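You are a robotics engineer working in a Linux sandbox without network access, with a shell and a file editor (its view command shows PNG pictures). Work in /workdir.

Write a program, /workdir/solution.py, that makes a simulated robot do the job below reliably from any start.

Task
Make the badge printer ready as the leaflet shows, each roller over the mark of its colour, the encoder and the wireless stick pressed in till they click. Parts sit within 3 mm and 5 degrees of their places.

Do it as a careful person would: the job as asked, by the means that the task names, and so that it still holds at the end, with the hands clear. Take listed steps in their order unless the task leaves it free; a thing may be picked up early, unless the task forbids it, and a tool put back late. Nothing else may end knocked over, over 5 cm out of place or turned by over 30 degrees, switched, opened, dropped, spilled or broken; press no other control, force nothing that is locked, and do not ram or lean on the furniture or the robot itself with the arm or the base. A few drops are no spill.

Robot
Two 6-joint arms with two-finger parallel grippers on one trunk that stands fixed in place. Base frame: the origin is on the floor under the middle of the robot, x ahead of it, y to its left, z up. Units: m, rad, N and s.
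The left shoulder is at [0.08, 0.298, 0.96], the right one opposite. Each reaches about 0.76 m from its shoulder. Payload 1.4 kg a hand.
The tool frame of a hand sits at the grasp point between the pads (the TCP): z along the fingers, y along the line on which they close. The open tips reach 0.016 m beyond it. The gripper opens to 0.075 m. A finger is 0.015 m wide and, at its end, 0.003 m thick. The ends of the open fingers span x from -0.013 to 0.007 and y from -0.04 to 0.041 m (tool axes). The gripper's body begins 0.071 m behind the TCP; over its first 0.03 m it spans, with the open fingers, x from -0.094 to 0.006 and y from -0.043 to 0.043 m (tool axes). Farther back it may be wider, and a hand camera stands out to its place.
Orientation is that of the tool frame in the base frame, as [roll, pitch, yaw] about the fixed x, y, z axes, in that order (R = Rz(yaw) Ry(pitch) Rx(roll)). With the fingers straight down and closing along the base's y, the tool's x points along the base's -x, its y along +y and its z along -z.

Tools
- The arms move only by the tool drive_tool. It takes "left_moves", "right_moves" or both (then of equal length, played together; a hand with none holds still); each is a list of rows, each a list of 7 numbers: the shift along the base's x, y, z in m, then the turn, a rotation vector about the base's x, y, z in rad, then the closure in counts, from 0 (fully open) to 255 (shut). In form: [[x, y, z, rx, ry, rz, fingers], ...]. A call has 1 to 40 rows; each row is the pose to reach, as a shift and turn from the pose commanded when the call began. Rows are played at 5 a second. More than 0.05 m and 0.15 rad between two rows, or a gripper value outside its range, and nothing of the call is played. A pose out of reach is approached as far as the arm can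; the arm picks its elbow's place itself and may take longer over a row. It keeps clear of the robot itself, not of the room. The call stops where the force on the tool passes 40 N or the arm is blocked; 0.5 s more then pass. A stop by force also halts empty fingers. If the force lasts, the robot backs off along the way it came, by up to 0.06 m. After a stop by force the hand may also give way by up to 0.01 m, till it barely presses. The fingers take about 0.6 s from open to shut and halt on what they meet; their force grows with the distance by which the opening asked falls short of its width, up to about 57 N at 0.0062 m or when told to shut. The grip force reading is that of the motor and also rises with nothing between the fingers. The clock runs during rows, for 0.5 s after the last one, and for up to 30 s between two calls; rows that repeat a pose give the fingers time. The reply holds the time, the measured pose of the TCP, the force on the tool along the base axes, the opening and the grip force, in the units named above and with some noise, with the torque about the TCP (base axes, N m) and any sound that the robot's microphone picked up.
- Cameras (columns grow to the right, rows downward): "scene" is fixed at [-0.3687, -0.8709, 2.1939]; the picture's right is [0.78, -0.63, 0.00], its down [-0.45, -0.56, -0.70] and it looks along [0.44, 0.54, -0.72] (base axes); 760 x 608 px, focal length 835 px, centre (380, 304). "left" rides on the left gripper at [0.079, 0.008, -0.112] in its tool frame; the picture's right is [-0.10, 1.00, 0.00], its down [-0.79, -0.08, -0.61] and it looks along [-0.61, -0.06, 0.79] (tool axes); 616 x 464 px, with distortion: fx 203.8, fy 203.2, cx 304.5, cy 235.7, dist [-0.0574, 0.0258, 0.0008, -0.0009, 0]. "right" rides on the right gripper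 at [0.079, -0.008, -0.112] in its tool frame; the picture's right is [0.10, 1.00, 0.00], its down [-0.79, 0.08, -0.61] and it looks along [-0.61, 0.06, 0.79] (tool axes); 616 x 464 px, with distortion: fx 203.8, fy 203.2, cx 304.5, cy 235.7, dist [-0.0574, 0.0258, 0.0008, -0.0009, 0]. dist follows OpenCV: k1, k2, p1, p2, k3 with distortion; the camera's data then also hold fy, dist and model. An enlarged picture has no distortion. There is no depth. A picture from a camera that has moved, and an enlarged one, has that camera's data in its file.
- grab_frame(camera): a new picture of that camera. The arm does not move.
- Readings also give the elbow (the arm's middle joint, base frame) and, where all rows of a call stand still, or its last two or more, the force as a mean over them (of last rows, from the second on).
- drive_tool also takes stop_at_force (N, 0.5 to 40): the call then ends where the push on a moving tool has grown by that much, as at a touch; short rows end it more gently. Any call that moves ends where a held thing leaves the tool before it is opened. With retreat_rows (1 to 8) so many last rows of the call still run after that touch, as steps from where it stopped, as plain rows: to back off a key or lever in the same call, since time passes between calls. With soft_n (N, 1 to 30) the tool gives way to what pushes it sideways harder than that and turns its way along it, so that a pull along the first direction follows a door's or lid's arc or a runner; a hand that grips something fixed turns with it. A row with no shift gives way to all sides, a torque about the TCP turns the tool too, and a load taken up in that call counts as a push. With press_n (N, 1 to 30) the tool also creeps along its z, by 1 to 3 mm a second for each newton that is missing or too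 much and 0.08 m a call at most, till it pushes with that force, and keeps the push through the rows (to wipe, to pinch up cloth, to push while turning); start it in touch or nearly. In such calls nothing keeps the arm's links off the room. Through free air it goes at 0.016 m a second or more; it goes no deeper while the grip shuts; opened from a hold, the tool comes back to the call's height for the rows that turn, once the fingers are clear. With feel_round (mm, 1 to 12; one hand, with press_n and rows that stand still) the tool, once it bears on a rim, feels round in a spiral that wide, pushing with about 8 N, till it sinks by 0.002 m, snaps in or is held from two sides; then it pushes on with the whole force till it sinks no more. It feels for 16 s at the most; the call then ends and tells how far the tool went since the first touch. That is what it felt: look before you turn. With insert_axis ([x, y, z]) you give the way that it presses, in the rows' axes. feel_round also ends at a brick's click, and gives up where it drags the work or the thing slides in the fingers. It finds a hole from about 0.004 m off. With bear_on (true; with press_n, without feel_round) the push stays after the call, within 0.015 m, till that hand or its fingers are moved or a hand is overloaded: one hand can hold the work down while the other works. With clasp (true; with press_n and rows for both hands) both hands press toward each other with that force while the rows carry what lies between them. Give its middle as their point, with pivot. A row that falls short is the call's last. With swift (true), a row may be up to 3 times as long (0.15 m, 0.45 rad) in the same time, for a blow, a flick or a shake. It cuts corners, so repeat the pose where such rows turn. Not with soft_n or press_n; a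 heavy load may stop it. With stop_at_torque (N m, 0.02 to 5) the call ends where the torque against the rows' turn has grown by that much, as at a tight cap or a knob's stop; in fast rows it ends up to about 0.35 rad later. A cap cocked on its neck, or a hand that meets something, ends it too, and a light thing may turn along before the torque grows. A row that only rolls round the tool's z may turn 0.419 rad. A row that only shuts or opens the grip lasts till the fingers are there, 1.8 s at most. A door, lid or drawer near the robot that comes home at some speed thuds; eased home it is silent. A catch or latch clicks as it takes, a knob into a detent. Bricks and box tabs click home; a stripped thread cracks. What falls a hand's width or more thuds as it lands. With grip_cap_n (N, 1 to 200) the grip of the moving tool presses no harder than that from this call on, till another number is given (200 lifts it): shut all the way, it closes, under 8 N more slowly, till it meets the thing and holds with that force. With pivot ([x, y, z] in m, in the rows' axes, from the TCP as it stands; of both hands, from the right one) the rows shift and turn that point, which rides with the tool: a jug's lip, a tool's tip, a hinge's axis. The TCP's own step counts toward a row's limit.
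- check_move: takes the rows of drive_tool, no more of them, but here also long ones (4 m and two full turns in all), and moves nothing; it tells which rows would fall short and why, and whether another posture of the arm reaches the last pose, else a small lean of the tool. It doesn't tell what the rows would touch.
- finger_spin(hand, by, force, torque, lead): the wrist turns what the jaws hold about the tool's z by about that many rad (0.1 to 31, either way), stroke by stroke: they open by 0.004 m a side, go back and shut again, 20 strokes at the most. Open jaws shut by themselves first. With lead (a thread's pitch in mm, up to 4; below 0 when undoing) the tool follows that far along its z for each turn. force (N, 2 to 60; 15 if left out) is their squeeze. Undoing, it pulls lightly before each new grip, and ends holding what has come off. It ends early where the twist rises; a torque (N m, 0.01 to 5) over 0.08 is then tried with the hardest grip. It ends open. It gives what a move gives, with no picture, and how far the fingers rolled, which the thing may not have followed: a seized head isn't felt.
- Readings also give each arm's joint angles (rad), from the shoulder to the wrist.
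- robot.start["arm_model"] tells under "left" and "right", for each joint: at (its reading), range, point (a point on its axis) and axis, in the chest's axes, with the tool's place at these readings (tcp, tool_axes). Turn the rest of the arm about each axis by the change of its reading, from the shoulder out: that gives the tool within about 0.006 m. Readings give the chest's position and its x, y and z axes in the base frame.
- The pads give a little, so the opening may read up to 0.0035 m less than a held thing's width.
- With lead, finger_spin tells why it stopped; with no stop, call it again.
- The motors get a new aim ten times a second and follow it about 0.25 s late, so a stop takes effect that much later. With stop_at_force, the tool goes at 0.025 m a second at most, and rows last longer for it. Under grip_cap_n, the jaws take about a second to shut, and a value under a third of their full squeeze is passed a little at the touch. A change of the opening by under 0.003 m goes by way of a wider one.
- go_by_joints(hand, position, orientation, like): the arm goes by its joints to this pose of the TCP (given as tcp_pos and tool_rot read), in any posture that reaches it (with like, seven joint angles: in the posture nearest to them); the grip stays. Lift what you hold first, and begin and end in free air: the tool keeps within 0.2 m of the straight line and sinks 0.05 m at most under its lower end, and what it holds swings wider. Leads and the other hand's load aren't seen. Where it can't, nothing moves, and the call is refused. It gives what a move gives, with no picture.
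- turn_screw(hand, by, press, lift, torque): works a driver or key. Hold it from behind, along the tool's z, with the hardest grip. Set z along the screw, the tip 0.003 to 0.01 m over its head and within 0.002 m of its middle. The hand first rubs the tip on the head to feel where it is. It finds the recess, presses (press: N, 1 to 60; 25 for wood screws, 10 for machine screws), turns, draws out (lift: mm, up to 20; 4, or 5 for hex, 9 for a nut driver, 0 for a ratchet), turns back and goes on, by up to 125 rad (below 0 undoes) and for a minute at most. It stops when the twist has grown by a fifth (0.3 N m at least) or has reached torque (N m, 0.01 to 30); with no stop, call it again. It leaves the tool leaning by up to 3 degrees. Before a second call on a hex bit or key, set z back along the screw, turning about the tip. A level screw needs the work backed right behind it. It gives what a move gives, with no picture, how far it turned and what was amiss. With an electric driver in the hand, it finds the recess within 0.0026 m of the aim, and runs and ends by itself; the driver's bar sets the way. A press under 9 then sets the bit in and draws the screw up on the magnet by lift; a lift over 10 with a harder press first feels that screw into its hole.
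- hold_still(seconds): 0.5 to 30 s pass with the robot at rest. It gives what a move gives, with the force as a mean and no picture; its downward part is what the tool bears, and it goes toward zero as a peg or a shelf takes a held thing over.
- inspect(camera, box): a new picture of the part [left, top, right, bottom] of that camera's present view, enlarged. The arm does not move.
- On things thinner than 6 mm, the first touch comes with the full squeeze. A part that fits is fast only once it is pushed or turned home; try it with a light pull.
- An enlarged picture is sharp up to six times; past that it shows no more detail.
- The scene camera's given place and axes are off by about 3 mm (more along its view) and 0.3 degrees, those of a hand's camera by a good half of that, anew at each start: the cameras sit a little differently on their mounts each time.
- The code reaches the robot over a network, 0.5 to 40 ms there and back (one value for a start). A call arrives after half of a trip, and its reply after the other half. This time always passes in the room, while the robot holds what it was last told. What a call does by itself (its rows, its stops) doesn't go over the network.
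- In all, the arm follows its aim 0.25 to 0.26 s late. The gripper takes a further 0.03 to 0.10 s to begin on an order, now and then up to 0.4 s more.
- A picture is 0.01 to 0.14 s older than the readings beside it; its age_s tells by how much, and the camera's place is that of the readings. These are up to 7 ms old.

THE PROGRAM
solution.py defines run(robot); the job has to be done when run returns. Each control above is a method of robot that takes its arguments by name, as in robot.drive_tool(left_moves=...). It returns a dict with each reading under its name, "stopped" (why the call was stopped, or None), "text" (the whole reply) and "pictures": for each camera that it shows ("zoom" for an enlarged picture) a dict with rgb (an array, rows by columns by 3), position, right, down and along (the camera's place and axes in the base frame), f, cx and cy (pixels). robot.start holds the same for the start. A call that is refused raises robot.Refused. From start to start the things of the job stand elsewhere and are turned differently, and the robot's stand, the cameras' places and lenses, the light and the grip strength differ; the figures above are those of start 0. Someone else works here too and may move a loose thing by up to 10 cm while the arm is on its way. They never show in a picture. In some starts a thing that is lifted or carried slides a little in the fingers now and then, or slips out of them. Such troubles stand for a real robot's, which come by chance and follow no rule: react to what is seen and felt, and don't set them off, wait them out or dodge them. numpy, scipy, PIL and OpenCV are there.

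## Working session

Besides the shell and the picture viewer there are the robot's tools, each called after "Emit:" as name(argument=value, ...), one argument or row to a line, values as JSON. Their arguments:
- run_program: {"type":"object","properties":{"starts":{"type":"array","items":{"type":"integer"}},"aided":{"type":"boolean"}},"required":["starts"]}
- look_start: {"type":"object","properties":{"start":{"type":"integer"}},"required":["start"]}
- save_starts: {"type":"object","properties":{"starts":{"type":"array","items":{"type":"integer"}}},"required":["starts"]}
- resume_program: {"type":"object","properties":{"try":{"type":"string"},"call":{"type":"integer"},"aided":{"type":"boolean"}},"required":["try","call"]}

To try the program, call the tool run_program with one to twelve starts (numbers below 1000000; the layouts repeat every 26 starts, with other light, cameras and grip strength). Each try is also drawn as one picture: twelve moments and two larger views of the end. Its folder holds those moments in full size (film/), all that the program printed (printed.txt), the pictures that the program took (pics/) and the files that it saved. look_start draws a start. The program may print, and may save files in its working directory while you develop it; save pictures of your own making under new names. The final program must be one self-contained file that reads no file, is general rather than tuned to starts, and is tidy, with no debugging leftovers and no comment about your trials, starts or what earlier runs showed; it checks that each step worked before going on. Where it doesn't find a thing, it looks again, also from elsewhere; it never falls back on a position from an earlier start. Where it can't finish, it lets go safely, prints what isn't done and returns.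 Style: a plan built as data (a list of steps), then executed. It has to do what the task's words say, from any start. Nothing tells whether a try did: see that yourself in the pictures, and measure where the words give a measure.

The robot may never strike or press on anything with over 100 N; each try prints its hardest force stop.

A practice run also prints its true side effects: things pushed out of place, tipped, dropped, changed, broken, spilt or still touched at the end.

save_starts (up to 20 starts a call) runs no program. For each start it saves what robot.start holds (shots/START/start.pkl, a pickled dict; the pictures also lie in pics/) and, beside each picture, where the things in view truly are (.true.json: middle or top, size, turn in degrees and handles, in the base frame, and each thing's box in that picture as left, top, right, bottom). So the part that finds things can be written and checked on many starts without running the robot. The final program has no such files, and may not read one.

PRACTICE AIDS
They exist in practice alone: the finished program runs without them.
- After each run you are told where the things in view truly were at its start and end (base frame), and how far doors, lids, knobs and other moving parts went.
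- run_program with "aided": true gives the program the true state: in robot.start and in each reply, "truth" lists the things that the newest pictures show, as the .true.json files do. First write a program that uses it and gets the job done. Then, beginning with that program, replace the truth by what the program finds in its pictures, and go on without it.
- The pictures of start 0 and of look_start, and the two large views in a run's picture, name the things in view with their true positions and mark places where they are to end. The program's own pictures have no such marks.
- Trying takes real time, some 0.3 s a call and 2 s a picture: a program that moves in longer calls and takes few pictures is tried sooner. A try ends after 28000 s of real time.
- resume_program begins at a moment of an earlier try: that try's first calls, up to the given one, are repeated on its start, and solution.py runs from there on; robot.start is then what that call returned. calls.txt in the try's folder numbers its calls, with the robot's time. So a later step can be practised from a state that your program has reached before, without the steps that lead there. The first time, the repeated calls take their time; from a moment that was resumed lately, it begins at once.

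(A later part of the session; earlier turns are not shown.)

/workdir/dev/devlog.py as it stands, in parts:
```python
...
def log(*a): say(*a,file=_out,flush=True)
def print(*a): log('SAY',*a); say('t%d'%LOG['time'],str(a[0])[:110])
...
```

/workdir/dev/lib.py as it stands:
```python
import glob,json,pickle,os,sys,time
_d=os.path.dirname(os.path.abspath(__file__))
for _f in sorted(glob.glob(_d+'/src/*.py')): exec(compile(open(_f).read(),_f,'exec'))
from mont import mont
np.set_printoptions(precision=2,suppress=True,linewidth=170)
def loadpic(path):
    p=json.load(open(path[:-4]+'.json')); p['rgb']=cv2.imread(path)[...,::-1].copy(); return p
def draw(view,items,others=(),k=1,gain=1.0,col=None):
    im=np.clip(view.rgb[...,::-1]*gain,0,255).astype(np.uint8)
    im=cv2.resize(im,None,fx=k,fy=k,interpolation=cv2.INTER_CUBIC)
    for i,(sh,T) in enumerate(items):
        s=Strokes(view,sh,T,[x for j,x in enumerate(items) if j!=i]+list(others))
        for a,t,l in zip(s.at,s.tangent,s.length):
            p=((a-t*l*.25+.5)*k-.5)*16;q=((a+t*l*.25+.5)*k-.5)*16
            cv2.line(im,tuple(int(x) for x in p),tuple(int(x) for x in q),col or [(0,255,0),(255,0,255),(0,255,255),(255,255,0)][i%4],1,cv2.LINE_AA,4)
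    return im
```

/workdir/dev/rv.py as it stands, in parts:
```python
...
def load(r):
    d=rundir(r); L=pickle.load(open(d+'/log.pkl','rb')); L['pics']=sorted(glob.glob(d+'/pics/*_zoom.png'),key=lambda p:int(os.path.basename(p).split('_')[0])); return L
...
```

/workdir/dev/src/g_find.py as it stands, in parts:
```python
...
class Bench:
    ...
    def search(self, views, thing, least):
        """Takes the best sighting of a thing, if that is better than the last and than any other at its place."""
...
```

```bash
cd /workdir/runs/039_start45; awk '/PLAN wireless/{f=1} f' log.txt | cut -c1-200 | head -150
```

```text
PLAN wireless stick left cost0.0 w18 gap 36 tilt5d q[ -1  21 113  40  -1  -2] -> tilt5d q[15 35 77 62  0 14] to [423.7 414.2 800.0]  c351 0.2s
  l p28 dq[-29.3 1.2 -11.2 56.2 -21.9 -17.3] miss[-0.0 -0.2 -0.2 -0.1 0.5 0.3] mm[2.1 -1.4 1.4] gap36.2 t759 c352 
    pic132 stick stand q0.37 n50 d[-2.0 -0.1 -0.3 0.2 0.3 -0.2] sd[1.2 1.3 1.0 0.3 0.3 0.6]
    pic132 stick stand q0.38 n51 d[-2.0 -0.0 -0.3 0.4 0.3 -0.2] sd[3.9 3.9 3.6 0.7 0.7 0.8]
    pic132 wireless stick q0.59 n16 d[-0.1 -0.5 0.2 -0.0 0.0 0.1] sd[1.0 1.0 0.6 0.2 0.2 1.0]
    pic133 stick stand q0.51 n18 d[0.0 0.0 -0.0 0.0 -0.0 -0.0] sd[0.3 0.2 0.5 0.2 0.2 0.3]
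    pic133 stick stand q0.52 n18 d[0.4 0.1 -0.6 0.0 -0.1 -0.0] sd[3.7 3.7 3.5 0.6 0.6 0.7]
  l p8 dq[-0.1 4.6 3.9 -7.7 -0.6 -0.4] miss[0.3 0.1 0.0 -0.3 0.1 0.1] mm[0.4 1.1 -0.8] gap36.2 t762 c355 
    pic134 stick stand q0.33 n48 d[-0.9 0.3 -0.2 -0.0 -0.0 0.0] sd[0.8 0.8 0.7 0.2 0.2 0.3]
    pic134 stick stand q0.33 n48 d[-0.9 0.3 -0.1 -0.1 -0.1 -0.0] sd[3.7 3.7 3.6 0.6 0.6 0.7]
    pic134 wireless stick q0.55 n18 d[-0.1 0.0 -0.0 -0.0 -0.0 -0.2] sd[0.4 0.3 0.5 0.2 0.2 0.7]
    pic135 stick stand q0.44 n18 d[0.0 0.0 -0.0 -0.0 -0.0 -0.0] sd[0.2 0.2 0.4 0.2 0.2 0.2]
    pic135 stick stand q0.45 n18 d[0.5 0.1 -0.9 -0.1 -0.0 0.0] sd[3.6 3.6 3.5 0.6 0.6 0.6]
  l p8 dq[-0.1 3.4 2.1 -5.5 0.0 0.2] miss[0.1 -0.0 -0.2 0.1 0.0 0.2] mm[0.8 0.6 0.5] gap36.2 t765 c358 
  fingers 0.0 -> 17.3
  l p8 dq[-0.0 -5.2 -2.9 8.2 -0.0 -0.0] miss[0.0 0.5 -0.2 0.2 0.0 0.0] mm[-0.5 0.1 -1.3] gap17.3 t771 c360 
    pic136 wireless stick q0.35 n11 d[0.4 -0.3 -2.3 0.0 -0.5 0.2] sd[1.8 1.0 1.5 1.2 2.0 1.2]
    pic136 wireless stick q0.49 n16 d[2.0 -0.5 -5.0 -0.9 0.9 -0.1] sd[5.3 1.0 4.0 1.2 7.0 1.2]
    pic136 wireless stick q0.64 n20 d[3.3 -0.6 -7.5 -1.5 2.2 -0.4] sd[9.1 2.9 7.0 5.0 12.0 5.0]
RELEASE cost0.0 gap26 drop0.0 at[423.7 414.2 0.7] wanted [423.7 414.2 0.7]
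  l p28 dq[15.9 12.4 -32.8 17.5 0.2 14.8] miss[-0.0 -0.4 -0.0 -0.0 0.0 -0.1] mm[0.8 0.1 2.5] gap17.3 t776 c362 REL[0.7 0.1 36.4 0.1 -0.4 0.1]
    pic137 wireless stick q0.62 n17 d[0.0 0.1 -0.1 0.0 -0.1 0.0] sd[0.4 0.3 0.3 0.3 0.5 0.3]
    pic137 wireless stick q0.64 n17 d[0.4 0.1 -0.7 0.1 0.2 -0.0] sd[5.9 1.1 4.0 1.2 7.0 1.2]
    pic137 wireless stick q0.64 n17 d[0.6 0.2 -1.0 0.1 0.4 -0.1] sd[10.2 3.5 7.1 5.0 12.0 5.0]
    pic137 ? q0.57 n286 d[-0.1 0.1 -0.5 0.2 -0.0 -0.0] sd[1.4 1.6 1.2 0.3 0.3 0.3]
  l p8 dq[-0.1 1.7 2.6 -3.8 -0.2 0.0] miss[-0.1 -0.2 0.1 -0.4 -0.1 0.1] mm[1.4 -0.1 0.8] gap17.3 t778 c364 REL[1.7 0.1 15.8 0.3 -0.4 -0.2]
    pic138 wireless stick q0.58 n15 d[-0.0 0.1 0.0 0.1 -0.0 -0.0] sd[0.4 0.3 0.3 0.3 0.5 0.3]
    pic138 wireless stick q0.59 n15 d[-0.3 0.2 0.5 0.1 -0.3 -0.1] sd[5.9 1.1 4.0 1.2 7.0 1.2]
    pic138 wireless stick q0.57 n15 d[-0.4 0.2 0.7 0.0 -0.4 -0.2] sd[10.2 3.5 7.1 5.0 12.0 5.0]
    pic138 ? q0.56 n265 d[-0.3 -0.1 -0.4 0.2 -0.0 -0.1] sd[0.8 1.0 0.7 0.2 0.2 0.2]
  l p5 dq[0.0 0.0 0.0 0.0 0.0 0.4] miss[-0.0 -0.0 0.0 -0.0 -0.0 -0.0] mm[0.0 -0.1 0.1] gap17.3 t780 c366 REL[1.9 0.7 16.0 0.3 -0.5 -0.5]
    pic139 wireless stick q0.58 n15 d[-0.0 0.1 0.0 0.0 -0.0 -0.0] sd[0.4 0.3 0.3 0.3 0.5 0.3]
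    pic139 wireless stick q0.59 n15 d[-0.4 0.1 0.6 0.1 -0.4 -0.1] sd[5.9 1.1 4.0 1.2 7.0 1.2]
    pic139 wireless stick q0.57 n15 d[-0.5 0.1 0.8 0.0 -0.5 -0.3] sd[10.2 3.5 7.1 5.0 12.0 5.0]
    pic139 ? q0.54 n259 d[-0.1 0.1 -0.1 0.1 -0.0 -0.0] sd[0.6 0.9 0.5 0.2 0.1 0.2]
    pic139 ? q0.54 n258 d[-0.0 0.1 -0.3 0.2 -0.0 -0.0] sd[4.0 3.9 3.8 0.6 0.6 0.6]
    pic140 wireless stick q0.59 n15 d[0.0 0.0 0.0 0.0 -0.0 -0.0] sd[0.4 0.3 0.3 0.3 0.5 0.3]
    pic140 wireless stick q0.59 n15 d[-0.3 0.0 0.6 0.0 -0.3 -0.1] sd[5.9 1.1 4.0 1.2 7.0 1.2]
    pic140 wireless stick q0.57 n15 d[-0.4 0.0 0.7 -0.0 -0.4 -0.3] sd[10.2 3.5 7.1 5.0 12.0 5.0]
    pic140 ? q0.55 n260 d[-0.0 0.0 -0.1 0.0 -0.0 0.0] sd[0.2 0.2 0.3 0.1 0.1 0.1]
    pic140 ? q0.55 n260 d[0.1 0.1 -0.3 0.1 -0.0 0.0] sd[4.0 3.8 3.8 0.6 0.6 0.6]
    pic141 wireless stick q0.59 n15 d[-0.0 0.0 0.0 0.0 0.0 -0.0] sd[0.4 0.3 0.3 0.3 0.5 0.3]
    pic141 wireless stick q0.59 n15 d[-0.4 0.0 0.7 0.0 -0.4 -0.0] sd[5.9 1.1 4.0 1.2 7.0 1.2]
    pic141 wireless stick q0.57 n15 d[-0.5 0.0 0.9 -0.0 -0.5 -0.2] sd[10.2 3.5 7.1 5.0 12.0 5.0]
    pic141 ? q0.54 n256 d[-0.0 -0.0 -0.0 0.0 -0.0 0.0] sd[0.2 0.2 0.3 0.1 0.1 0.1]
    pic141 ? q0.54 n256 d[-0.0 0.0 -0.1 0.1 -0.0 0.0] sd[4.0 3.8 3.8 0.6 0.6 0.6]
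    pic142 wireless stick q0.57 n14 d[0.0 0.0 0.0 0.0 -0.0 -0.0] sd[0.4 0.3 0.3 0.3 0.5 0.3]
    pic142 wireless stick q0.59 n15 d[-0.4 0.0 0.7 0.1 -0.4 -0.1] sd[5.9 1.1 4.0 1.2 7.0 1.2]
    pic142 wireless stick q0.58 n15 d[-0.5 0.0 0.9 0.0 -0.5 -0.1] sd[10.2 3.5 7.1 5.0 12.0 5.0]
    pic142 ? q0.54 n259 d[-0.1 -0.0 -0.0 0.0 -0.0 0.0] sd[0.2 0.2 0.2 0.1 0.1 0.1]
    pic142 ? q0.54 n260 d[0.0 0.1 -0.2 0.1 -0.0 0.0] sd[4.0 3.8 3.8 0.6 0.6 0.6]
  l p4 dq[0.0 1.7 0.0 0.0 0.0 0.0] miss[0.0 -0.1 0.0 -0.0 -0.0 0.0] mm[-0.0 0.4 0.3] gap17.3 t785 c371 REL[-2.3 0.0 5.4 -0.1 1.1 -0.5]
  l p8 push17 dq[0.0 0.2 0.2 -0.4 0.0 0.0] miss[0.0 0.2 -0.1 0.1 0.1 0.0] mm[-0.3 0.0 -0.6] gap17.3 t788 c372 REL[-2.8 0.0 2.8 -0.2 1.3 -0.4]
  l p8 push23 dq[0.0 0.2 0.2 -0.4 0.0 0.0] miss[-0.1 -0.2 -0.2 0.3 -0.1 0.0] mm[0.0 -0.2 1.8] gap17.3 t790 c373 REL[-2.8 -0.2 2.6 -0.2 1.3 -0.5]
  l p8 dq[-0.0 -1.2 -2.0 3.3 -0.0 -0.0] miss[-0.0 0.1 0.4 -0.3 -0.0 0.0] mm[-1.4 -0.4 -2.5] gap17.3 t793 c374 REL[-4.4 -0.6 16.5 -0.2 1.6 -0.5]
  l p8 dq[0.1 -0.6 1.3 -2.2 0.2 -0.5] miss[-0.1 0.4 -0.4 0.3 0.1 0.1] mm[0.3 -0.6 -1.2] gap17.3 t795 c375 REL[0.0 -0.7 13.8 -0.1 0.3 -0.2]
    pic143 wireless stick q0.60 n16 d[-0.0 0.0 0.0 0.0 0.0 -0.0] sd[0.4 0.3 0.3 0.3 0.5 0.3]
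    pic143 wireless stick q0.59 n15 d[-0.4 0.0 0.6 0.1 -0.2 -0.1] sd[5.9 1.1 4.0 1.2 7.0 1.2]
    pic143 wireless stick q0.57 n15 d[-0.4 0.0 0.7 -0.0 -0.3 -0.1] sd[10.2 3.5 7.1 5.0 12.0 5.0]
    pic143 ? q0.57 n258 d[0.0 0.4 -0.0 0.1 -0.1 -0.0] sd[1.0 1.3 0.8 0.2 0.2 0.2]
  l p5 dq[0.0 -0.2 0.0 -0.4 0.0 1.1] miss[0.1 -0.1 -0.1 -0.1 0.0 -0.2] mm[1.0 0.8 1.1] gap17.3 t796 c377 REL[3.5 1.3 16.1 0.1 -0.4 -0.9]
  l p5 dq[0.0 0.0 0.0 0.0 -0.3 -2.0] miss[-0.0 -0.0 0.1 -0.1 0.1 -0.1] mm[0.1 -0.4 0.0] gap17.3 t798 c378 REL[3.4 0.4 16.1 0.0 -0.5 1.2]
  l p5 dq[0.0 0.2 0.0 0.0 0.0 0.6] miss[0.0 -0.2 0.0 0.0 0.0 -0.0] mm[-0.0 0.3 1.0] gap17.3 t800 c379 REL[2.9 1.0 15.8 0.1 -0.4 0.6]
    pic144 wireless stick q0.57 n15 d[-0.0 0.0 0.0 0.0 0.0 0.0] sd[0.4 0.3 0.3 0.3 0.5 0.3]
    pic144 wireless stick q0.56 n15 d[-0.1 0.0 0.1 -0.0 -0.0 0.1] sd[5.9 1.1 4.0 1.2 7.0 1.2]
    pic144 wireless stick q0.55 n15 d[-0.2 0.0 0.4 -0.1 -0.1 0.0] sd[10.2 3.5 7.1 5.0 12.0 5.0]
    pic144 ? q0.56 n272 d[-0.4 1.2 -0.3 0.1 0.1 0.2] sd[0.9 1.2 0.7 0.2 0.2 0.2]
  l p5 dq[0.0 0.0 0.0 0.0 -0.3 -0.6] miss[0.0 -0.0 -0.0 0.0 0.1 0.1] mm[0.1 -0.1 0.2] gap17.3 t802 c381 REL[3.3 0.7 16.2 0.2 -0.4 1.1]
    pic145 wireless stick q0.55 n14 d[-0.0 0.0 0.0 0.0 0.0 -0.0] sd[0.4 0.3 0.3 0.3 0.5 0.3]
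    pic145 wireless stick q0.55 n14 d[-0.3 0.0 0.4 0.1 -0.2 0.0] sd[5.9 1.1 4.0 1.2 7.0 1.2]
    pic145 wireless stick q0.54 n14 d[-0.4 -0.0 0.6 0.1 -0.3 -0.0] sd[10.2 3.5 7.1 5.0 12.0 5.0]
    pic145 ? q0.56 n268 d[-0.0 0.1 0.1 0.0 0.0 -0.0] sd[0.6 0.9 0.5 0.2 0.1 0.2]
  l p5 dq[0.0 0.0 0.0 0.0 0.0 0.2] miss[-0.0 -0.1 0.1 -0.1 -0.1 0.1] mm[0.0 0.0 -0.0] gap17.3 t803 c383 REL[3.4 0.9 16.1 0.3 -0.4 0.7]
    pic146 wireless stick q0.57 n15 d[-0.0 -0.0 -0.0 0.0 0.0 -0.0] sd[0.4 0.3 0.3 0.3 0.5 0.3]
    pic146 wireless stick q0.56 n15 d[-0.3 -0.0 0.5 0.1 -0.3 -0.0] sd[5.9 1.1 4.0 1.2 7.0 1.2]
    pic146 wireless stick q0.56 n15 d[-0.3 0.0 0.5 0.1 -0.3 -0.0] sd[10.2 3.5 7.1 5.0 12.0 5.0]
    pic146 ? q0.55 n266 d[0.1 -0.0 0.1 0.0 -0.0 -0.0] sd[0.6 0.9 0.5 0.1 0.1 0.2]
    pic147 wireless stick q0.57 n15 d[0.0 0.0 0.0 0.0 0.0 0.0] sd[0.4 0.3 0.3 0.3 0.5 0.3]
    pic147 wireless stick q0.58 n15 d[-0.1 0.0 0.1 0.0 -0.0 0.1] sd[5.9 1.1 4.0 1.2 7.0 1.2]
    pic147 wireless stick q0.57 n15 d[-0.1 0.0 0.2 -0.1 -0.1 0.1] sd[10.2 3.5 7.1 5.0 12.0 5.0]
    pic147 ? q0.56 n269 d[0.0 0.0 -0.1 0.0 -0.0 -0.0] sd[0.2 0.2 0.3 0.1 0.1 0.1]
  l p4 dq[0.0 1.7 0.0 0.0 0.0 0.0] miss[0.1 0.1 -0.2 0.2 -0.0 -0.0] mm[0.0 0.5 0.1] gap17.3 t806 c386 REL[-1.1 0.2 5.2 -0.1 1.4 0.8]
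  l p8 push17 dq[0.0 0.2 0.2 -0.4 0.0 0.0] miss[0.1 -0.1 0.2 -0.1 0.0 0.0] mm[-0.8 0.2 -0.5] gap17.3 t809 c387 REL[-2.0 0.4 2.7 -0.1 1.4 0.8]
  l p8 push23 dq[0.0 0.2 0.2 -0.4 0.0 0.0] miss[-0.0 -0.2 -0.2 0.4 0.0 -0.0] mm[-0.1 -0.3 1.9] gap17.3 t812 c388 REL[-2.1 0.1 2.6 -0.2 1.4 0.8]
  l p8 dq[-0.0 -1.2 -2.0 3.3 -0.0 -0.0] miss[0.1 0.4 -0.2 0.3 0.0 0.1] mm[-0.6 0.3 -1.2] gap17.3 t814 c389 REL[-3.0 0.4 17.7 -0.3 1.8 0.8]
  l p8 dq[-0.1 -1.1 2.3 -3.0 0.3 0.7] miss[-0.1 0.2 -0.4 0.2 -0.1 -0.1] mm[0.8 -0.2 0.2] gap17.3 t817 c390 REL[1.0 -0.2 15.2 0.1 0.1 0.0]
    pic148 wireless stick q0.60 n16 d[0.0 0.0 0.0 0.0 -0.0 -0.0] sd[0.4 0.3 0.3 0.3 0.5 0.3]
    pic148 wireless stick q0.59 n16 d[-0.4 -0.0 0.7 -0.1 -0.5 -0.1] sd[5.9 1.1 4.0 1.2 7.0 1.2]
    pic148 wireless stick q0.58 n16 d[-0.6 -0.1 1.1 -0.2 -0.7 -0.3] sd[10.2 3.5 7.1 5.0 12.0 5.0]
    pic148 ? q0.56 n260 d[0.0 -0.2 0.2 0.0 -0.0 -0.0] sd[1.0 1.3 0.8 0.2 0.2 0.2]
  l p5 dq[0.0 0.0 0.0 -0.4 0.0 0.2] miss[-0.1 -0.1 0.1 -0.2 -0.1 0.1] mm[0.4 -0.1 -0.2] gap17.3 t819 c392 REL[3.1 0.6 14.9 0.3 -0.4 -0.3]
    pic149 wireless stick q0.56 n14 d[0.0 0.0 0.0 0.0 -0.0 -0.0] sd[0.4 0.3 0.3 0.3 0.5 0.3]
    pic149 wireless stick q0.56 n14 d[-0.3 0.0 0.6 0.1 -0.4 -0.0] sd[5.9 1.1 4.0 1.2 7.0 1.2]
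    pic149 wireless stick q0.54 n14 d[-0.5 -0.0 1.0 -0.1 -0.6 -0.2] sd[10.2 3.5 7.1 5.0 12.0 5.0]
    pic149 ? q0.55 n265 d[-0.1 -0.3 -0.1 0.0 -0.0 -0.1] sd[0.6 0.9 0.6 0.2 0.1 0.2]
  l p4 dq[0.0 1.6 0.0 0.0 0.0 0.0] miss[0.0 -0.3 -0.0 0.1 -0.0 0.1] mm[0.2 0.5 1.7] gap17.3 t821 c394 REL[-0.4 0.4 6.7 0.0 0.9 -0.3]
  l p8 push17 dq[0.0 0.2 0.2 -0.4 0.0 0.0] miss[-0.0 0.3 -0.0 -0.0 0.0 -0.1] mm[-0.4 -0.4 -2.1] gap17.3 t824 c395 REL[-1.0 -0.1 2.6 -0.1 1.2 -0.3]
  l p8 push23 dq[0.0 0.2 0.2 -0.4 0.0 0.0] miss[0.2 -0.3 -0.0 0.2 0.0 0.1] mm[-0.5 1.0 1.9] gap17.3 t827 c396 REL[-1.4 0.9 2.5 -0.1 1.0 -0.2]
  l p8 dq[-0.0 -1.2 -2.0 3.3 -0.0 -0.0] miss[-0.1 0.1 -0.1 0.4 -0.1 -0.0] mm[-0.6 -0.6 0.3] gap17.3 t830 c397 REL[-2.3 0.3 19.2 -0.1 1.3 -0.2]
  l p8 dq[-0.0 -0.6 1.9 -2.6 0.3 -0.3] miss[0.1 -0.0 0.0 0.0 0.1 -0.2] mm[-0.4 0.1 -0.0] gap17.3 t831 c398 REL[-0.0 -0.3 15.0 -0.1 0.0 0.3]
    pic150 wireless stick q0.60 n16 d[-0.0 0.0 0.0 -0.0 0.0 -0.0] sd[0.4 0.3 0.3 0.3 0.5 0.3]
    pic150 wireless stick q0.59 n16 d[-0.4 -0.0 0.6 -0.1 -0.3 -0.0] sd[5.9 1.1 4.0 1.2 7.0 1.2]
    pic150 wireless stick q0.61 n16 d[-0.5 -0.0 0.9 -0.1 -0.4 -0.1] sd[10.2 3.5 7.1 5.0 12.0 5.0]
    pic150 ? q0.58 n269 d[0.0 1.1 -0.3 0.1 -0.0 0.2] sd[1.0 1.3 0.9 0.2 0.2 0.2]
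  l p5 dq[0.0 0.0 0.0 -0.5 0.0 0.9] miss[-0.0 -0.0 0.0 -0.4 -0.1 -0.0] mm[1.6 0.3 0.1] gap17.3 t833 c400 REL[4.6 0.6 15.3 0.2 -0.8 -0.7]
  l p5 dq[0.0 0.0 0.0 0.4 0.0 0.0] miss[-0.0 -0.0 0.0 -0.4 0.0 0.1] mm[1.5 0.4 0.0] gap17.3 t835 c401 REL[4.6 0.5 15.4 0.2 -0.8 -0.8]
  l p5 dq[0.0 0.0 0.0 0.4 0.0 0.2] miss[-0.0 0.0 0.0 0.3 -0.0 0.1] mm[-1.3 -0.4 -0.1] gap17.3 t836 c402 REL[1.3 -0.3 15.3 0.1 -0.1 -1.2]
    pic151 wireless stick q0.58 n15 d[-0.0 0.0 0.0 0.0 0.0 -0.0] sd[0.4 0.3 0.3 0.3 0.5 0.3]
    pic151 wireless stick q0.56 n15 d[-0.4 -0.0 0.7 -0.1 -0.3 -0.1] sd[5.9 1.1 4.0 1.2 7.0 1.2]
    pic151 wireless stick q0.56 n15 d[-0.6 -0.1 1.0 -0.2 -0.5 -0.3] sd[10.2 3.5 7.1 5.0 12.0 5.0]
    pic151 ? q0.55 n254 d[-0.4 -0.4 -0.1 0.1 -0.0 -0.1] sd[0.8 1.2 0.7 0.2 0.2 0.2]
    pic151 ? q0.55 n255 d[-0.4 -0.4 -0.0 0.1 -0.0 -0.1] sd[4.1 4.0 3.9 0.6 0.6 0.6]
  l p5 dq[0.0 0.0 0.0 -0.3 0.0 -0.3] miss[0.0 0.1 -0.1 0.3 -0.1 -0.2] mm[-0.6 -0.1 0.1] gap17.3 t838 c404 REL[2.1 0.2 15.4 0.1 -0.2 -0.7]
    pic152 wireless stick q0.58 n15 d[-0.0 0.0 0.0 0.0 -0.0 -0.0] sd[0.4 0.3 0.3 0.3 0.5 0.3]
    pic152 wireless stick q0.57 n15 d[-0.3 -0.0 0.5 -0.1 -0.3 -0.1] sd[5.9 1.1 4.0 1.2 7.0 1.2]
    pic152 wireless stick q0.57 n15 d[-0.5 -0.1 0.8 -0.3 -0.5 -0.3] sd[10.2 3.4 7.1 5.0 12.0 5.0]
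    pic152 ? q0.54 n259 d[0.1 0.3 0.1 0.0 0.0 0.0] sd[0.6 0.9 0.5 0.2 0.1 0.2]
    pic152 ? q0.55 n260 d[0.0 0.3 0.1 0.0 0.0 0.0] sd[4.0 3.9 3.8 0.6 0.6 0.6]
  l p5 dq[0.0 0.0 0.0 0.0 0.0 0.3] miss[0.0 -0.0 -0.0 0.0 0.0 -0.0] mm[-0.0 0.2 0.1] gap17.3 t840 c406 REL[2.0 0.4 15.4 0.1 -0.2 -0.9]
  l p5 dq[0.0 0.0 0.0 -0.2 0.0 -0.4] miss[0.0 -0.1 0.1 -0.1 0.0 0.1] mm[0.2 0.2 0.0] gap17.3 t842 c407 REL[3.1 0.5 15.4 0.1 -0.5 -0.6]
    pic153 wireless stick q0.56 n14 d[0.0 0.0 0.0 0.0 -0.0 -0.0] sd[0.4 0.3 0.3 0.3 0.5 0.3]
    pic153 wireless stick q0.55 n14 d[-0.3 0.0 0.5 0.1 -0.3 -0.1] sd[5.9 1.1 4.0 1.2 7.0 1.2]
    pic153 wireless stick q0.55 n14 d[-0.5 -0.0 0.9 -0.1 -0.5 -0.3] sd[10.2 3.4 7.1 5.0 12.0 5.0]
    pic153 ? q0.55 n264 d[0.1 0.3 0.0 0.0 -0.0 0.0] sd[0.7 1.1 0.6 0.2 0.2 0.2]
  l p4 dq[0.0 1.6 0.0 0.0 0.0 0.0] miss[0.0 0.2 -0.0 0.1 -0.1 -0.0] mm[-0.4 0.2 -0.8] gap17.3 t844 c409 REL[-1.5 -0.7 4.2 -0.3 1.2 -0.6]
  l p8 push17 dq[0.0 0.2 0.2 -0.4 0.0 0.0] miss[-0.1 -0.2 0.2 -0.0 -0.0 -0.1] mm[-0.6 -1.0 0.5] gap17.3 t847 c410 REL[-2.2 -1.6 2.7 -0.3 1.2 -0.7]
  l p8 push23 dq[0.0 0.2 0.2 -0.4 0.0 0.0] miss[0.1 -0.2 -0.2 0.4 0.0 0.1] mm[-0.3 0.9 1.9] gap17.3 t850 c411 REL[-2.4 -0.7 2.6 -0.3 1.2 -0.6]
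  l p8 dq[-0.0 -1.2 -2.0 3.3 -0.0 -0.0] miss[-0.1 -0.2 0.3 -0.2 -0.1 -0.1] mm[-0.6 -0.6 -0.2] gap17.3 t853 c412 REL[-3.1 -1.2 18.8 -0.1 1.2 -0.6]
  l p8 dq[0.2 -0.2 1.1 -2.2 0.1 -0.4] miss[-0.0 -0.2 0.4 -0.2 -0.0 -0.1] mm[-1.1 -0.5 -0.4] gap17.3 t854 c413 REL[-0.4 -0.4 14.6 0.0 0.0 0.1]
    pic154 wireless stick q0.57 n15 d[-0.1 -0.0 0.0 -0.0 0.1 -0.0] sd[0.4 0.3 0.3 0.3 0.5 0.3]
    pic154 wireless stick q0.57 n15 d[-0.2 -0.0 0.2 -0.0 0.1 -0.0] sd[5.9 1.1 4.0 1.2 7.0 1.2]
    pic154 wireless stick q0.57 n15 d[-0.2 -0.0 0.2 -0.1 0.1 -0.1] sd[10.2 3.4 7.1 5.0 12.0 5.0]
    pic154 ? q0.57 n263 d[0.1 0.4 -0.1 0.0 -0.1 0.1] sd[1.0 1.3 0.8 0.2 0.2 0.2]
  l p5 dq[0.0 0.0 0.0 -0.7 0.0 0.5] miss[-0.0 0.0 -0.1 -0.1 -0.0 -0.1] mm[1.1 0.0 0.2] gap17.3 t856 c415 REL[4.1 0.6 14.8 0.3 -0.6 -0.5]
  l p5 dq[0.0 0.0 0.0 0.2 0.0 0.3] miss[-0.1 -0.0 0.0 0.1 -0.0 -0.0] mm[-0.2 -0.5 0.2] gap17.3 t858 c416 REL[2.8 0.0 15.0 0.3 -0.3 -0.9]
  l p5 dq[0.0 0.0 0.0 0.0 0.0 0.6] miss[-0.0 0.0 -0.1 0.0 -0.0 0.1] mm[0.2 -0.1 0.1] gap17.3 t859 c417 REL[3.0 0.4 15.1 0.4 -0.3 -1.7]
    pic155 wireless stick q0.55 n14 d[0.0 0.0 0.0 0.0 -0.0 -0.0] sd[0.4 0.3 0.3 0.3 0.5 0.3]
    pic155 wireless stick q0.53 n14 d[-0.3 -0.0 0.6 -0.0 -0.4 -0.0] sd[5.9 1.1 4.0 1.2 7.0 1.2]
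    pic155 wireless stick q0.53 n14 d[-0.5 -0.0 0.9 -0.1 -0.5 -0.1] sd[10.2 3.4 7.1 5.0 12.0 5.0]
    pic155 ? q0.56 n260 d[-0.0 -0.9 0.2 0.1 0.0 -0.1] sd[0.8 1.2 0.7 0.2 0.2 0.2]
  l p5 dq[0.0 0.0 0.0 0.0 0.0 -0.7] miss[-0.0 0.0 -0.1 0.1 -0.0 -0.2] mm[0.1 -0.3 0.1] gap17.3 t861 c419 REL[2.8 0.4 14.9 0.3 -0.3 -0.6]
    pic156 wireless stick q0.57 n14 d[0.0 0.0 0.0 0.0 -0.0 -0.0] sd[0.4 0.3 0.3 0.3 0.5 0.3]
    pic156 wireless stick q0.55 n15 d[-0.2 -0.0 0.3 -0.1 -0.2 -0.1] sd[5.9 1.1 4.0 1.2 7.0 1.2]
    pic156 wireless stick q0.55 n15 d[-0.4 -0.1 0.6 -0.2 -0.4 -0.3] sd[10.2 3.4 7.1 5.0 12.0 5.0]
    pic156 ? q0.54 n256 d[-0.0 -0.1 -0.0 0.1 0.0 0.0] sd[0.6 0.9 0.5 0.2 0.1 0.2]
    pic156 ? q0.54 n255 d[0.1 0.0 -0.2 0.1 0.0 0.0] sd[4.0 3.9 3.8 0.6 0.6 0.6]
  l p4 dq[0.0 1.6 0.0 0.0 0.0 0.0] miss[0.1 -0.2 0.1 -0.1 0.1 0.1] mm[0.2 0.6 1.0] gap17.3 t864 c421 REL[-0.7 0.1 6.0 -0.1 0.9 -0.7]
  l p8 push17 dq[0.0 0.2 0.2 -0.4 0.0 0.0] miss[0.0 0.2 -0.0 0.1 -0.1 -0.0] mm[-0.6 0.3 -1.1] gap17.3 t867 c422 REL[-1.5 0.3 2.9 -0.1 1.1 -0.6]
  l p8 push23 dq[0.0 0.2 0.2 -0.4 0.0 0.0] miss[0.1 -0.0 -0.3 0.5 -0.0 -0.0] mm[-0.2 0.7 1.5] gap17.3 t870 c423 REL[-1.7 1.1 2.4 -0.1 1.2 -0.5]
  l p8 dq[-0.0 -1.2 -2.1 3.3 -0.0 -0.0] miss[-0.1 -0.0 0.1 -0.1 0.0 0.1] mm[-0.0 -0.4 -0.6] gap17.3 t873 c424 REL[-1.8 0.6 18.5 -0.1 1.2 -0.6]
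```

```bash
cd /workdir/dev; timeout 200 python rv.py 039_start45 134 136 136r 142; tail -12 ../runs/039_start45/log.txt | cut -c1-200; grep -a "pic1 \|pic2 \|pic3 \|pic4 " ../runs/039_start45/log.txt | head
```

```text
  l p8 dq[-0.0 -1.2 -2.0 3.2 -0.0 -0.0] miss[0.0 0.1 -0.2 0.0 -0.0 0.0] mm[0.9 0.4 0.5] gap17.3 t1006 c503 REL[0.8 1.0 19.5 0.2 1.3 -0.4]
SAY wireless stick: it does not go in
    pic177 wireless stick q0.55 n20 d[0.0 -0.1 0.0 -0.0 -0.0 0.0] sd[0.4 0.3 0.3 0.3 0.5 0.3]
    pic177 wireless stick q0.58 n20 d[0.2 -0.1 -0.3 0.1 0.2 0.1] sd[5.9 1.1 4.0 1.2 7.0 1.2]
    pic177 wireless stick q0.66 n19 d[0.0 -0.0 -0.0 -0.3 -0.0 -0.1] sd[10.1 3.4 7.1 5.0 12.0 5.0]
RELEASE None wanted [290.8 -1.6 0.4]
SAY Stopped: there is no place to put it. Not done: press the wireless stick in till it clicks
    pic178 wireless stick q0.55 n19 d[0.0 0.0 0.0 0.0 -0.0 0.0] sd[0.4 0.3 0.3 0.3 0.5 0.3]
    pic178 wireless stick q0.59 n20 d[0.2 -0.0 -0.3 0.1 0.1 0.1] sd[5.9 1.1 4.0 1.2 7.0 1.2]
    pic178 wireless stick q0.55 n19 d[-0.3 0.2 0.5 0.3 -0.3 0.3] sd[10.1 3.4 7.1 5.0 12.0 5.0]
RELEASE None wanted [290.8 -1.6 0.4]
  l p28 dq[35.1 -30.4 22.9 3.4 1.1 -13.6] miss[-0.2 -0.1 0.3 -0.0 -0.1 0.1] mm[-0.5 -1.4 -0.9] gap17.3 t1012 c506 
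    pic2 75 q0.83 n73 d[1.6 2.8 -4.4 -0.0 0.0 -0.0] sd[2.4 2.4 2.4 0.1 0.1 0.1]
    pic4 75 q0.69 n62 d[0.0 -2.5 1.2 0.0 0.0 0.0] sd[2.4 2.4 2.4 0.1 0.1 0.1]
```

View /workdir/dev/ov.png

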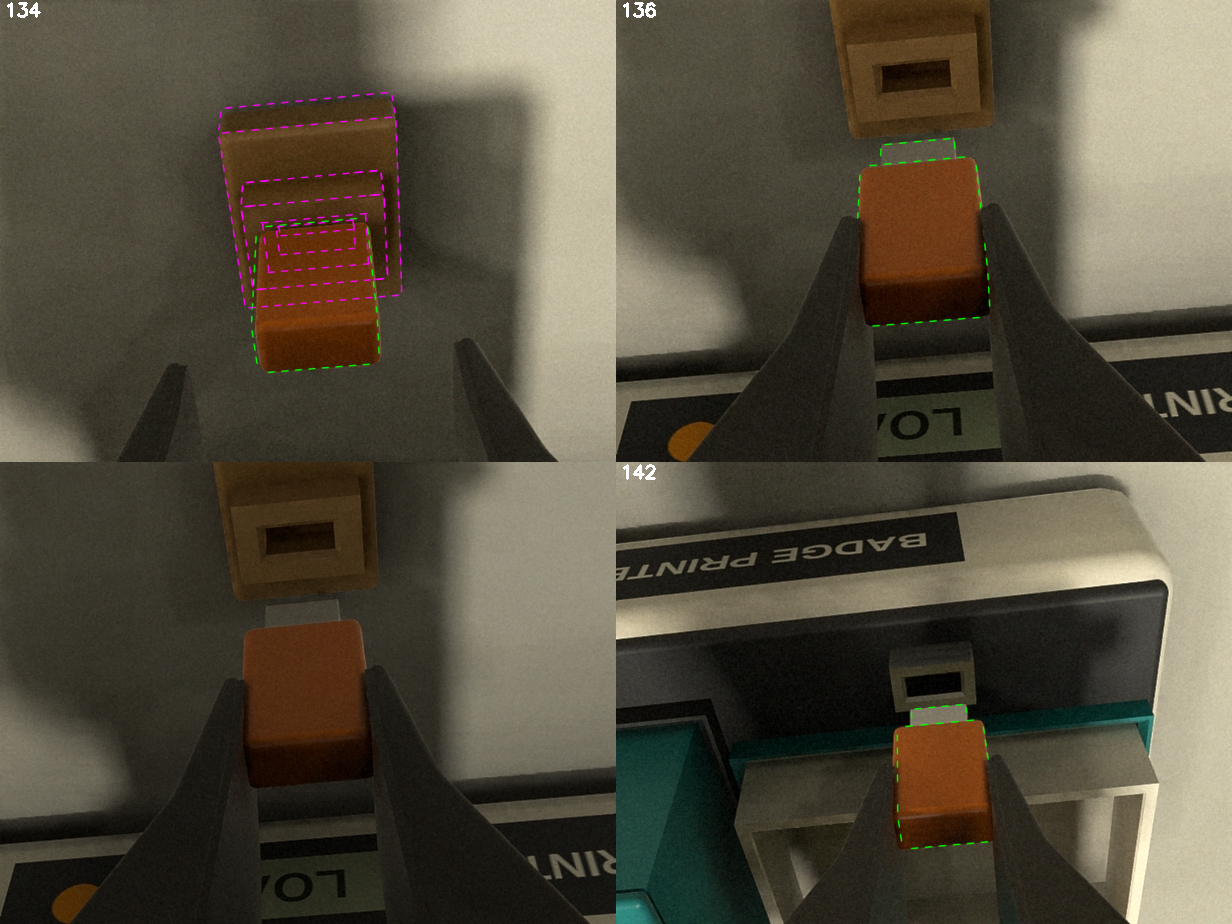

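```bash
cd /workdir/runs; python - <<'E'
import glob,re,numpy as np
for name in ['wireless stick','encoder']:
  print(name)
  for f in sorted(glob.glob('03*/log.txt')):
    L=open(f,errors='ignore').read().split('\n')
    idx=[i for i,l in enumerate(L) if l.startswith('PLAN '+name)]
    fing=[l for l in L if re.match(r'\s+pic[24] 7[45] ',l)]
    for i in idx:
        j=next((k for k in range(i+1,len(L)) if L[k].startswith(('RELEASE','PLAN'))),None)
        if j and L[j].startswith('RELEASE') and all(name in L[j-k] for k in (1,2,3)):
            arm=0 if ' left ' in L[i] else 1
            print(f.split('/')[0].ljust(13),re.search(r'w\d+',L[i])[0],re.search(r'tilt\w+',L[i])[0].ljust(7),' | '.join(re.search(r'q[\d.]+',L[j-k])[0]+re.search(r'd\[[^\]]*\]',L[j-k])[0][1:] for k in (3,1)),'F',re.search(r'd\[(\S+ \S+ \S+)',fing[arm])[1] if len(fing)>1 else '')
E
```

```text
wireless stick
036_start33   w18 tilt45d q0.45[0.7 0.5 -0.2 1.0 1.8 0.1] | q0.56[0.4 0.5 -0.2 1.1 4.0 0.4] F -0.7 -0.5 0.7
036_start34   w9 tilt0d  q0.33[-0.6 -0.8 -0.7 -0.5 1.0 -0.6] | q0.52[-0.3 -3.2 -6.3 2.9 -0.3 -0.5] F 0.9 0.2 -2.4
036_start41   w18 tilt20d q0.50[1.8 -0.2 -0.2 0.0 0.8 0.1] | q0.62[2.8 -0.3 -1.4 -0.0 2.2 0.3] F -1.2 0.5 -0.5
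037_start43   w9 tilt0d  q0.40[0.5 1.4 -1.3 0.6 -0.5 -0.6] | q0.55[0.4 2.8 -4.9 -1.8 0.2 -0.5] F 0.5 0.6 -3.6
037_start70   w18 tilt15d q0.34[2.0 0.5 -0.8 0.8 0.1 0.2] | q0.58[4.0 0.4 -3.4 1.3 2.4 0.6] F -2.9 -0.7 2.5
037_start71   w18 tilt5d  q0.45[2.6 -0.2 -0.5 -0.1 -2.8 0.1] | q0.55[5.0 -0.4 -5.5 -0.2 0.8 0.1] F 1.1 0.9 -1.9
038_start167  w18 tilt15d q0.50[1.9 0.1 -0.5 0.6 -2.4 0.4] | q0.59[4.3 0.1 -4.7 1.0 2.7 1.0] F 0.9 0.2 -1.1
038_start31   w9 tilt0d  q0.27[0.2 -1.0 -0.3 -1.2 -0.3 -0.2] | q0.54[0.7 1.4 -5.4 -2.0 0.2 -1.5] F -1.1 -0.9 -3.0
038_start38   w18 tilt25d q0.37[-0.3 -0.7 -1.2 -1.2 -0.7 0.4] | q0.52[-1.7 -0.6 -2.5 -1.5 -2.9 1.4] F -2.4 0.3 0.5
038_start39   w9 tilt0d  q0.28[0.0 1.4 -0.6 0.8 0.1 -0.2] | q0.56[0.3 3.1 -4.6 -1.7 0.5 0.0] F -0.5 -0.7 -0.8
038_start46   w9 tilt0d  q0.33[0.1 2.9 0.5 1.8 -0.8 -0.0] | q0.52[0.5 4.7 -3.1 -0.2 0.1 -1.3] F -1.4 -0.9 -0.6
038_start47   w18 tilt30d q0.59[-0.5 -0.2 -0.5 -0.4 -1.9 0.1] | q0.72[-1.3 -0.2 -1.3 -0.5 -4.2 0.2] F 0.5 -0.5 -1.0
039_start137  w18 tilt45d q0.42[-0.4 0.6 0.2 1.0 2.2 0.0] | q0.47[-0.9 0.6 0.2 1.1 4.0 -0.1] F -2.2 0.7 0.3
039_start138  w9 tilt0u  q0.36[-0.4 -2.7 -0.0 -1.9 0.7 -0.1] | q0.56[-0.7 -4.1 -4.9 2.6 0.6 -1.4] F -1.2 1.3 1.1
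039_start193  w18 tilt15d q0.54[-0.6 0.7 -2.4 1.5 1.6 0.1] | q0.65[1.3 0.6 -4.7 1.6 2.2 0.7] F -1.2 0.5 -1.8
039_start45   w18 tilt5d  q0.35[0.4 -0.3 -2.3 0.0 -0.5 0.2] | q0.64[3.3 -0.6 -7.5 -1.5 2.2 -0.4] F 1.6 2.8 -4.4
039_start48   w9 tilt0u  q0.32[0.0 -1.3 -0.7 -1.3 0.1 -0.3] | q0.62[-0.5 -3.0 -4.6 0.9 0.2 -2.8] F 1.2 1.0 -1.6
039_start50   w9 tilt0u  q0.28[-0.6 0.9 -0.8 1.5 0.9 0.2] | q0.58[-0.9 -1.9 -7.1 2.8 1.3 -1.0] F -1.5 0.6 -0.7
encoder
031_start21   w18 tilt50d q0.64[-2.6 -0.1 -1.1 0.6 0.6 0.3] | q0.66[-2.9 -0.2 -1.1 0.6 0.7 0.8] F -1.3 0.4 0.7
031_start23   w25 tilt35d q0.63[0.6 -0.0 0.5 0.0 -3.4 -0.0] | q0.45[1.3 0.0 -0.6 -0.2 -1.1 -0.2] F -1.3 -0.4 0.9
032_start21   w18 tilt50d q0.61[-2.1 -0.2 -0.0 0.1 0.6 0.4] | q0.64[-2.3 -0.7 -0.0 -0.2 0.6 2.1] F -1.3 0.4 0.6
032_start49   w25 tilt35d q0.62[-0.1 0.0 0.1 0.0 -0.2 -0.0] | q0.58[-0.4 -0.0 0.5 0.1 -0.7 -0.1] F -1.6 -0.5 1.5
036_start33   w18 tilt35d q0.39[-0.9 0.0 -1.3 0.5 -0.3 -0.1] | q0.38[-1.0 0.0 -1.3 0.6 -0.3 -0.2] F -0.7 -0.5 0.7
036_start34   w30 tilt0d  q0.37[0.0 1.1 -0.3 0.4 -0.1 -0.0] | q0.38[0.3 1.3 -0.6 0.5 -0.9 -0.4] F 0.9 0.2 -2.4
036_start37   w35 tilt55d q0.46[0.7 -3.3 -0.6 -1.3 -0.1 -0.1] | q0.52[0.9 -4.3 -1.4 2.3 0.2 -0.4] F -1.6 0.3 -0.1
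036_start37   w18 tilt25d q0.35[0.4 -0.7 0.4 0.0 -0.1 -0.7] | q0.42[8.9 -0.7 5.2 -0.1 -2.3 -0.5] F -1.6 0.3 -0.1
036_start41   w18 tilt40d q0.60[-1.2 0.1 0.9 0.1 0.1 -0.2] | q0.68[-0.6 0.1 1.9 0.3 2.4 -0.5] F -1.2 0.5 -0.5
037_start43   w30 tilt30d q0.59[-0.0 0.1 -0.8 -2.3 -0.2 -0.1] | q0.60[0.0 0.3 -0.6 -2.7 -0.4 0.0] F 0.5 0.6 -3.6
037_start70   w18 tilt30d q0.59[-1.5 0.0 -0.4 -0.1 1.0 -0.2] | q0.60[-1.7 -0.1 -0.5 -0.5 1.0 0.1] F -2.9 -0.7 2.5
037_start71   w30 tilt10u q0.46[0.1 0.5 0.3 0.7 -0.3 -0.2] | q0.47[0.2 0.6 0.2 0.7 -0.4 -0.3] F 1.1 0.9 -1.9
038_start167  w30 tilt55d q0.68[0.1 -1.0 -1.3 0.0 -0.1 0.1] | q0.68[0.2 -1.0 -1.3 0.0 -0.1 0.3] F 0.9 0.2 -1.1
038_start167  w18 tilt25d q0.68[-1.9 -0.0 -1.5 0.1 1.0 0.2] | q0.71[-2.2 0.3 -1.6 0.3 1.1 -0.7] F 0.9 0.2 -1.1
038_start31   w18 tilt25d q0.69[-1.0 0.4 -0.9 0.6 1.0 0.1] | q0.72[-1.1 0.4 -1.0 0.7 1.0 -0.0] F -1.1 -0.9 -3.0
038_start38   w18 tilt40d q0.54[0.4 0.0 -0.2 0.4 -0.3 -0.3] | q0.64[-1.0 -0.0 1.4 0.0 -3.6 -0.9] F -2.4 0.3 0.5
038_start39   w30 tilt0d  q0.43[-0.3 -0.5 -0.8 -0.1 0.3 -0.1] | q0.47[-0.3 -0.6 -1.0 -0.0 0.1 0.0] F -0.5 -0.7 -0.8
038_start46   w30 tilt15d q0.37[-0.2 -2.7 -0.3 -0.0 -0.1 0.2] | q0.47[-0.4 -3.1 0.2 -5.9 1.0 -0.7] F -1.4 -0.9 -0.6
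038_start47   w18 tilt50d q0.66[-0.3 0.1 1.3 0.6 -0.5 0.0] | q0.67[-0.3 0.1 1.3 0.6 -0.5 0.1] F -3.0 -1.6 1.8
039_start137  w18 tilt35d q0.40[0.5 0.1 0.0 0.4 -0.5 0.0] | q0.37[1.5 0.3 -0.3 0.6 -0.7 0.2] F -2.2 0.7 0.3
039_start138  w30 tilt0d  q0.43[0.0 -0.1 -0.5 0.6 0.1 -0.2] | q0.43[0.0 -0.1 -0.5 0.6 0.1 -0.2] F -1.2 1.3 1.1
039_start193  w35 tilt55d q0.48[0.1 -0.2 -0.0 -0.2 0.0 0.1] | q0.47[0.1 -0.2 -0.0 -0.2 0.0 0.1] F -1.2 0.5 -1.8
039_start193  w18 tilt25d q0.66[-1.7 -0.0 -0.0 -0.2 2.1 -0.1] | q0.63[-3.0 -0.0 -1.4 0.0 1.2 0.1] F -1.2 0.5 -1.8
039_start45   w30 tilt10u q0.46[-0.0 -0.6 -0.5 0.8 0.1 -0.1] | q0.46[0.0 -0.6 -0.6 0.8 -0.0 -0.1] F 1.6 2.8 -4.4
039_start48   w30 tilt5u  q0.56[0.3 0.4 -1.0 -0.4 -0.5 0.1] | q0.56[0.3 0.4 -1.0 -0.4 -0.7 0.2] F 1.2 1.0 -1.6
039_start50   w18 tilt20d q0.53[-2.4 0.2 -1.5 -0.0 1.1 -0.4] | q0.56[-2.7 0.3 -1.8 0.1 1.3 -0.6] F -1.5 0.6 -0.7
```

```bash
cd /workdir; python - <<'E'
import json,glob
f=sorted(glob.glob('shots/0/pics/*.true.json'))[0]
d=json.load(open(f))
for t in (d if isinstance(d,list) else d.get('things',d)): print(t)
E
cd runs; for n in 'wireless stick' encoder; do echo $n; for f in 03[6-9]*/log.txt; do awk -v n="PLAN $n" 'index($0,n)==1{w=$0; f=1} f&&/fingers 0.0 -> [1-9]/{match(w,/w[0-9]+ /); printf "%s%s  ", substr(w,RSTART,RLENGTH), $4; f=0}' $f; done; echo; done
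```

```text
{'name': 'feed roller', 'centre': [0.331, 0.367, 0.757], 'size': [0.022, 0.076, 0.022], 'yaw': -91.0, 'tilt': 13, 'foot_top_z': [0.744, 0.77], 'box': [352, 150, 369, 194]}
{'name': 'cleaning roller', 'centre': [0.332, 0.415, 0.757], 'size': [0.016, 0.076, 0.016], 'yaw': -91.0, 'tilt': 12, 'foot_top_z': [0.747, 0.766], 'box': [381, 147, 396, 193]}
{'name': 'ribbon cassette', 'centre': [0.442, 0.677, 0.754], 'size': [0.13, 0.058, 0.028], 'yaw': 147.0, 'tilt': 0, 'foot_top_z': [0.74, 0.768], 'box': [470, 176, 569, 246]}
{'name': 'printer hood', 'centre': [0.607, 0.552, 0.78], 'size': [0.146, 0.086, 0.08], 'yaw': 86.0, 'tilt': 0, 'foot_top_z': [0.74, 0.82], 'box': [424, 258, 478, 302]}
{'name': 'card hopper', 'centre': [0.607, -0.008, 0.766], 'size': [0.093, 0.06, 0.052], 'yaw': 177.0, 'tilt': 0, 'foot_top_z': [0.74, 0.792]}
{'name': 'blank card stack', 'centre': [0.481, -0.15, 0.75], 'size': [0.086, 0.054, 0.02], 'yaw': 120.0, 'tilt': 0, 'foot_top_z': [0.74, 0.76], 'box': [110, 240, 156, 276]}
{'name': 'card weight', 'centre': [0.428, -0.275, 0.75], 'size': [0.082, 0.052, 0.02], 'yaw': 68.0, 'tilt': 0, 'foot_top_z': [0.74, 0.76], 'box': [39, 229, 95, 257]}
{'name': 'hopper lid', 'centre': [0.355, 0.085, 0.751], 'size': [0.093, 0.06, 0.023], 'yaw': -175.0, 'tilt': 0, 'foot_top_z': [0.74, 0.763], 'box': [182, 173, 233, 223]}
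{'name': 'card catcher', 'centre': [0.635, -0.098, 0.754], 'size': [0.096, 0.06, 0.028], 'yaw': 179.0, 'tilt': 0, 'foot_top_z': [0.74, 0.768], 'box': [161, 284, 182, 302]}
{'name': 'card encoder', 'centre': [0.418, 0.292, 0.75], 'size': [0.018, 0.03, 0.02], 'yaw': -58.0, 'tilt': 0, 'foot_top_z': [0.74, 0.76], 'box': [311, 209, 327, 228]}
{'name': 'wireless stick', 'centre': [0.42, 0.22, 0.769], 'size': [0.018, 0.009, 0.038], 'yaw': -63.0, 'tilt': 0, 'foot_top_z': [0.75, 0.788], 'box': [277, 222, 287, 237]}
{'name': 'roller rest', 'centre': [0.331, 0.391, 0.752], 'size': [0.092, 0.084, 0.024], 'yaw': -91.0, 'tilt': 0, 'foot_top_z': [0.74, 0.764], 'box': [345, 141, 406, 197]}
{'name': 'stick stand', 'centre': [0.42, 0.22, 0.749], 'size': [0.029, 0.033, 0.018], 'yaw': -63.0, 'tilt': 0, 'foot_top_z': [0.74, 0.758], 'box': [273, 211, 294, 229]}
{'name': 'badge printer', 'centre': [0.53, 0.23, 0.79], 'size': [0.376, 0.132, 0.1], 'yaw': -90.0, 'tilt': 0, 'foot_top_z': [0.74, 0.84], 'box': [201, 235, 367, 305]}
wireless stick
w18 17.3  w9 8.1  w18 17.4  w9 8.0  w18 17.5  w18 17.3  w18 17.3  w9 8.0  w18 17.5  w9 8.2  w9 8.2  w18 17.3  w18 17.5  w9 8.1  w18 17.4  w18 17.3  w9 7.9  w9 8.0  
encoder
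w18 17.0  w30 29.3  w35 33.3  w18 19.1  w18 17.1  w30 29.0  w18 17.1  w30 29.3  w30 28.9  w18 17.0  w18 17.0  w18 16.9  w30 29.2  w30 29.3  w18 17.3  w18 17.0  w30 29.1  w35 33.0  w18 16.8  w30 29.2  w30 29.2  w18 17.2  
```

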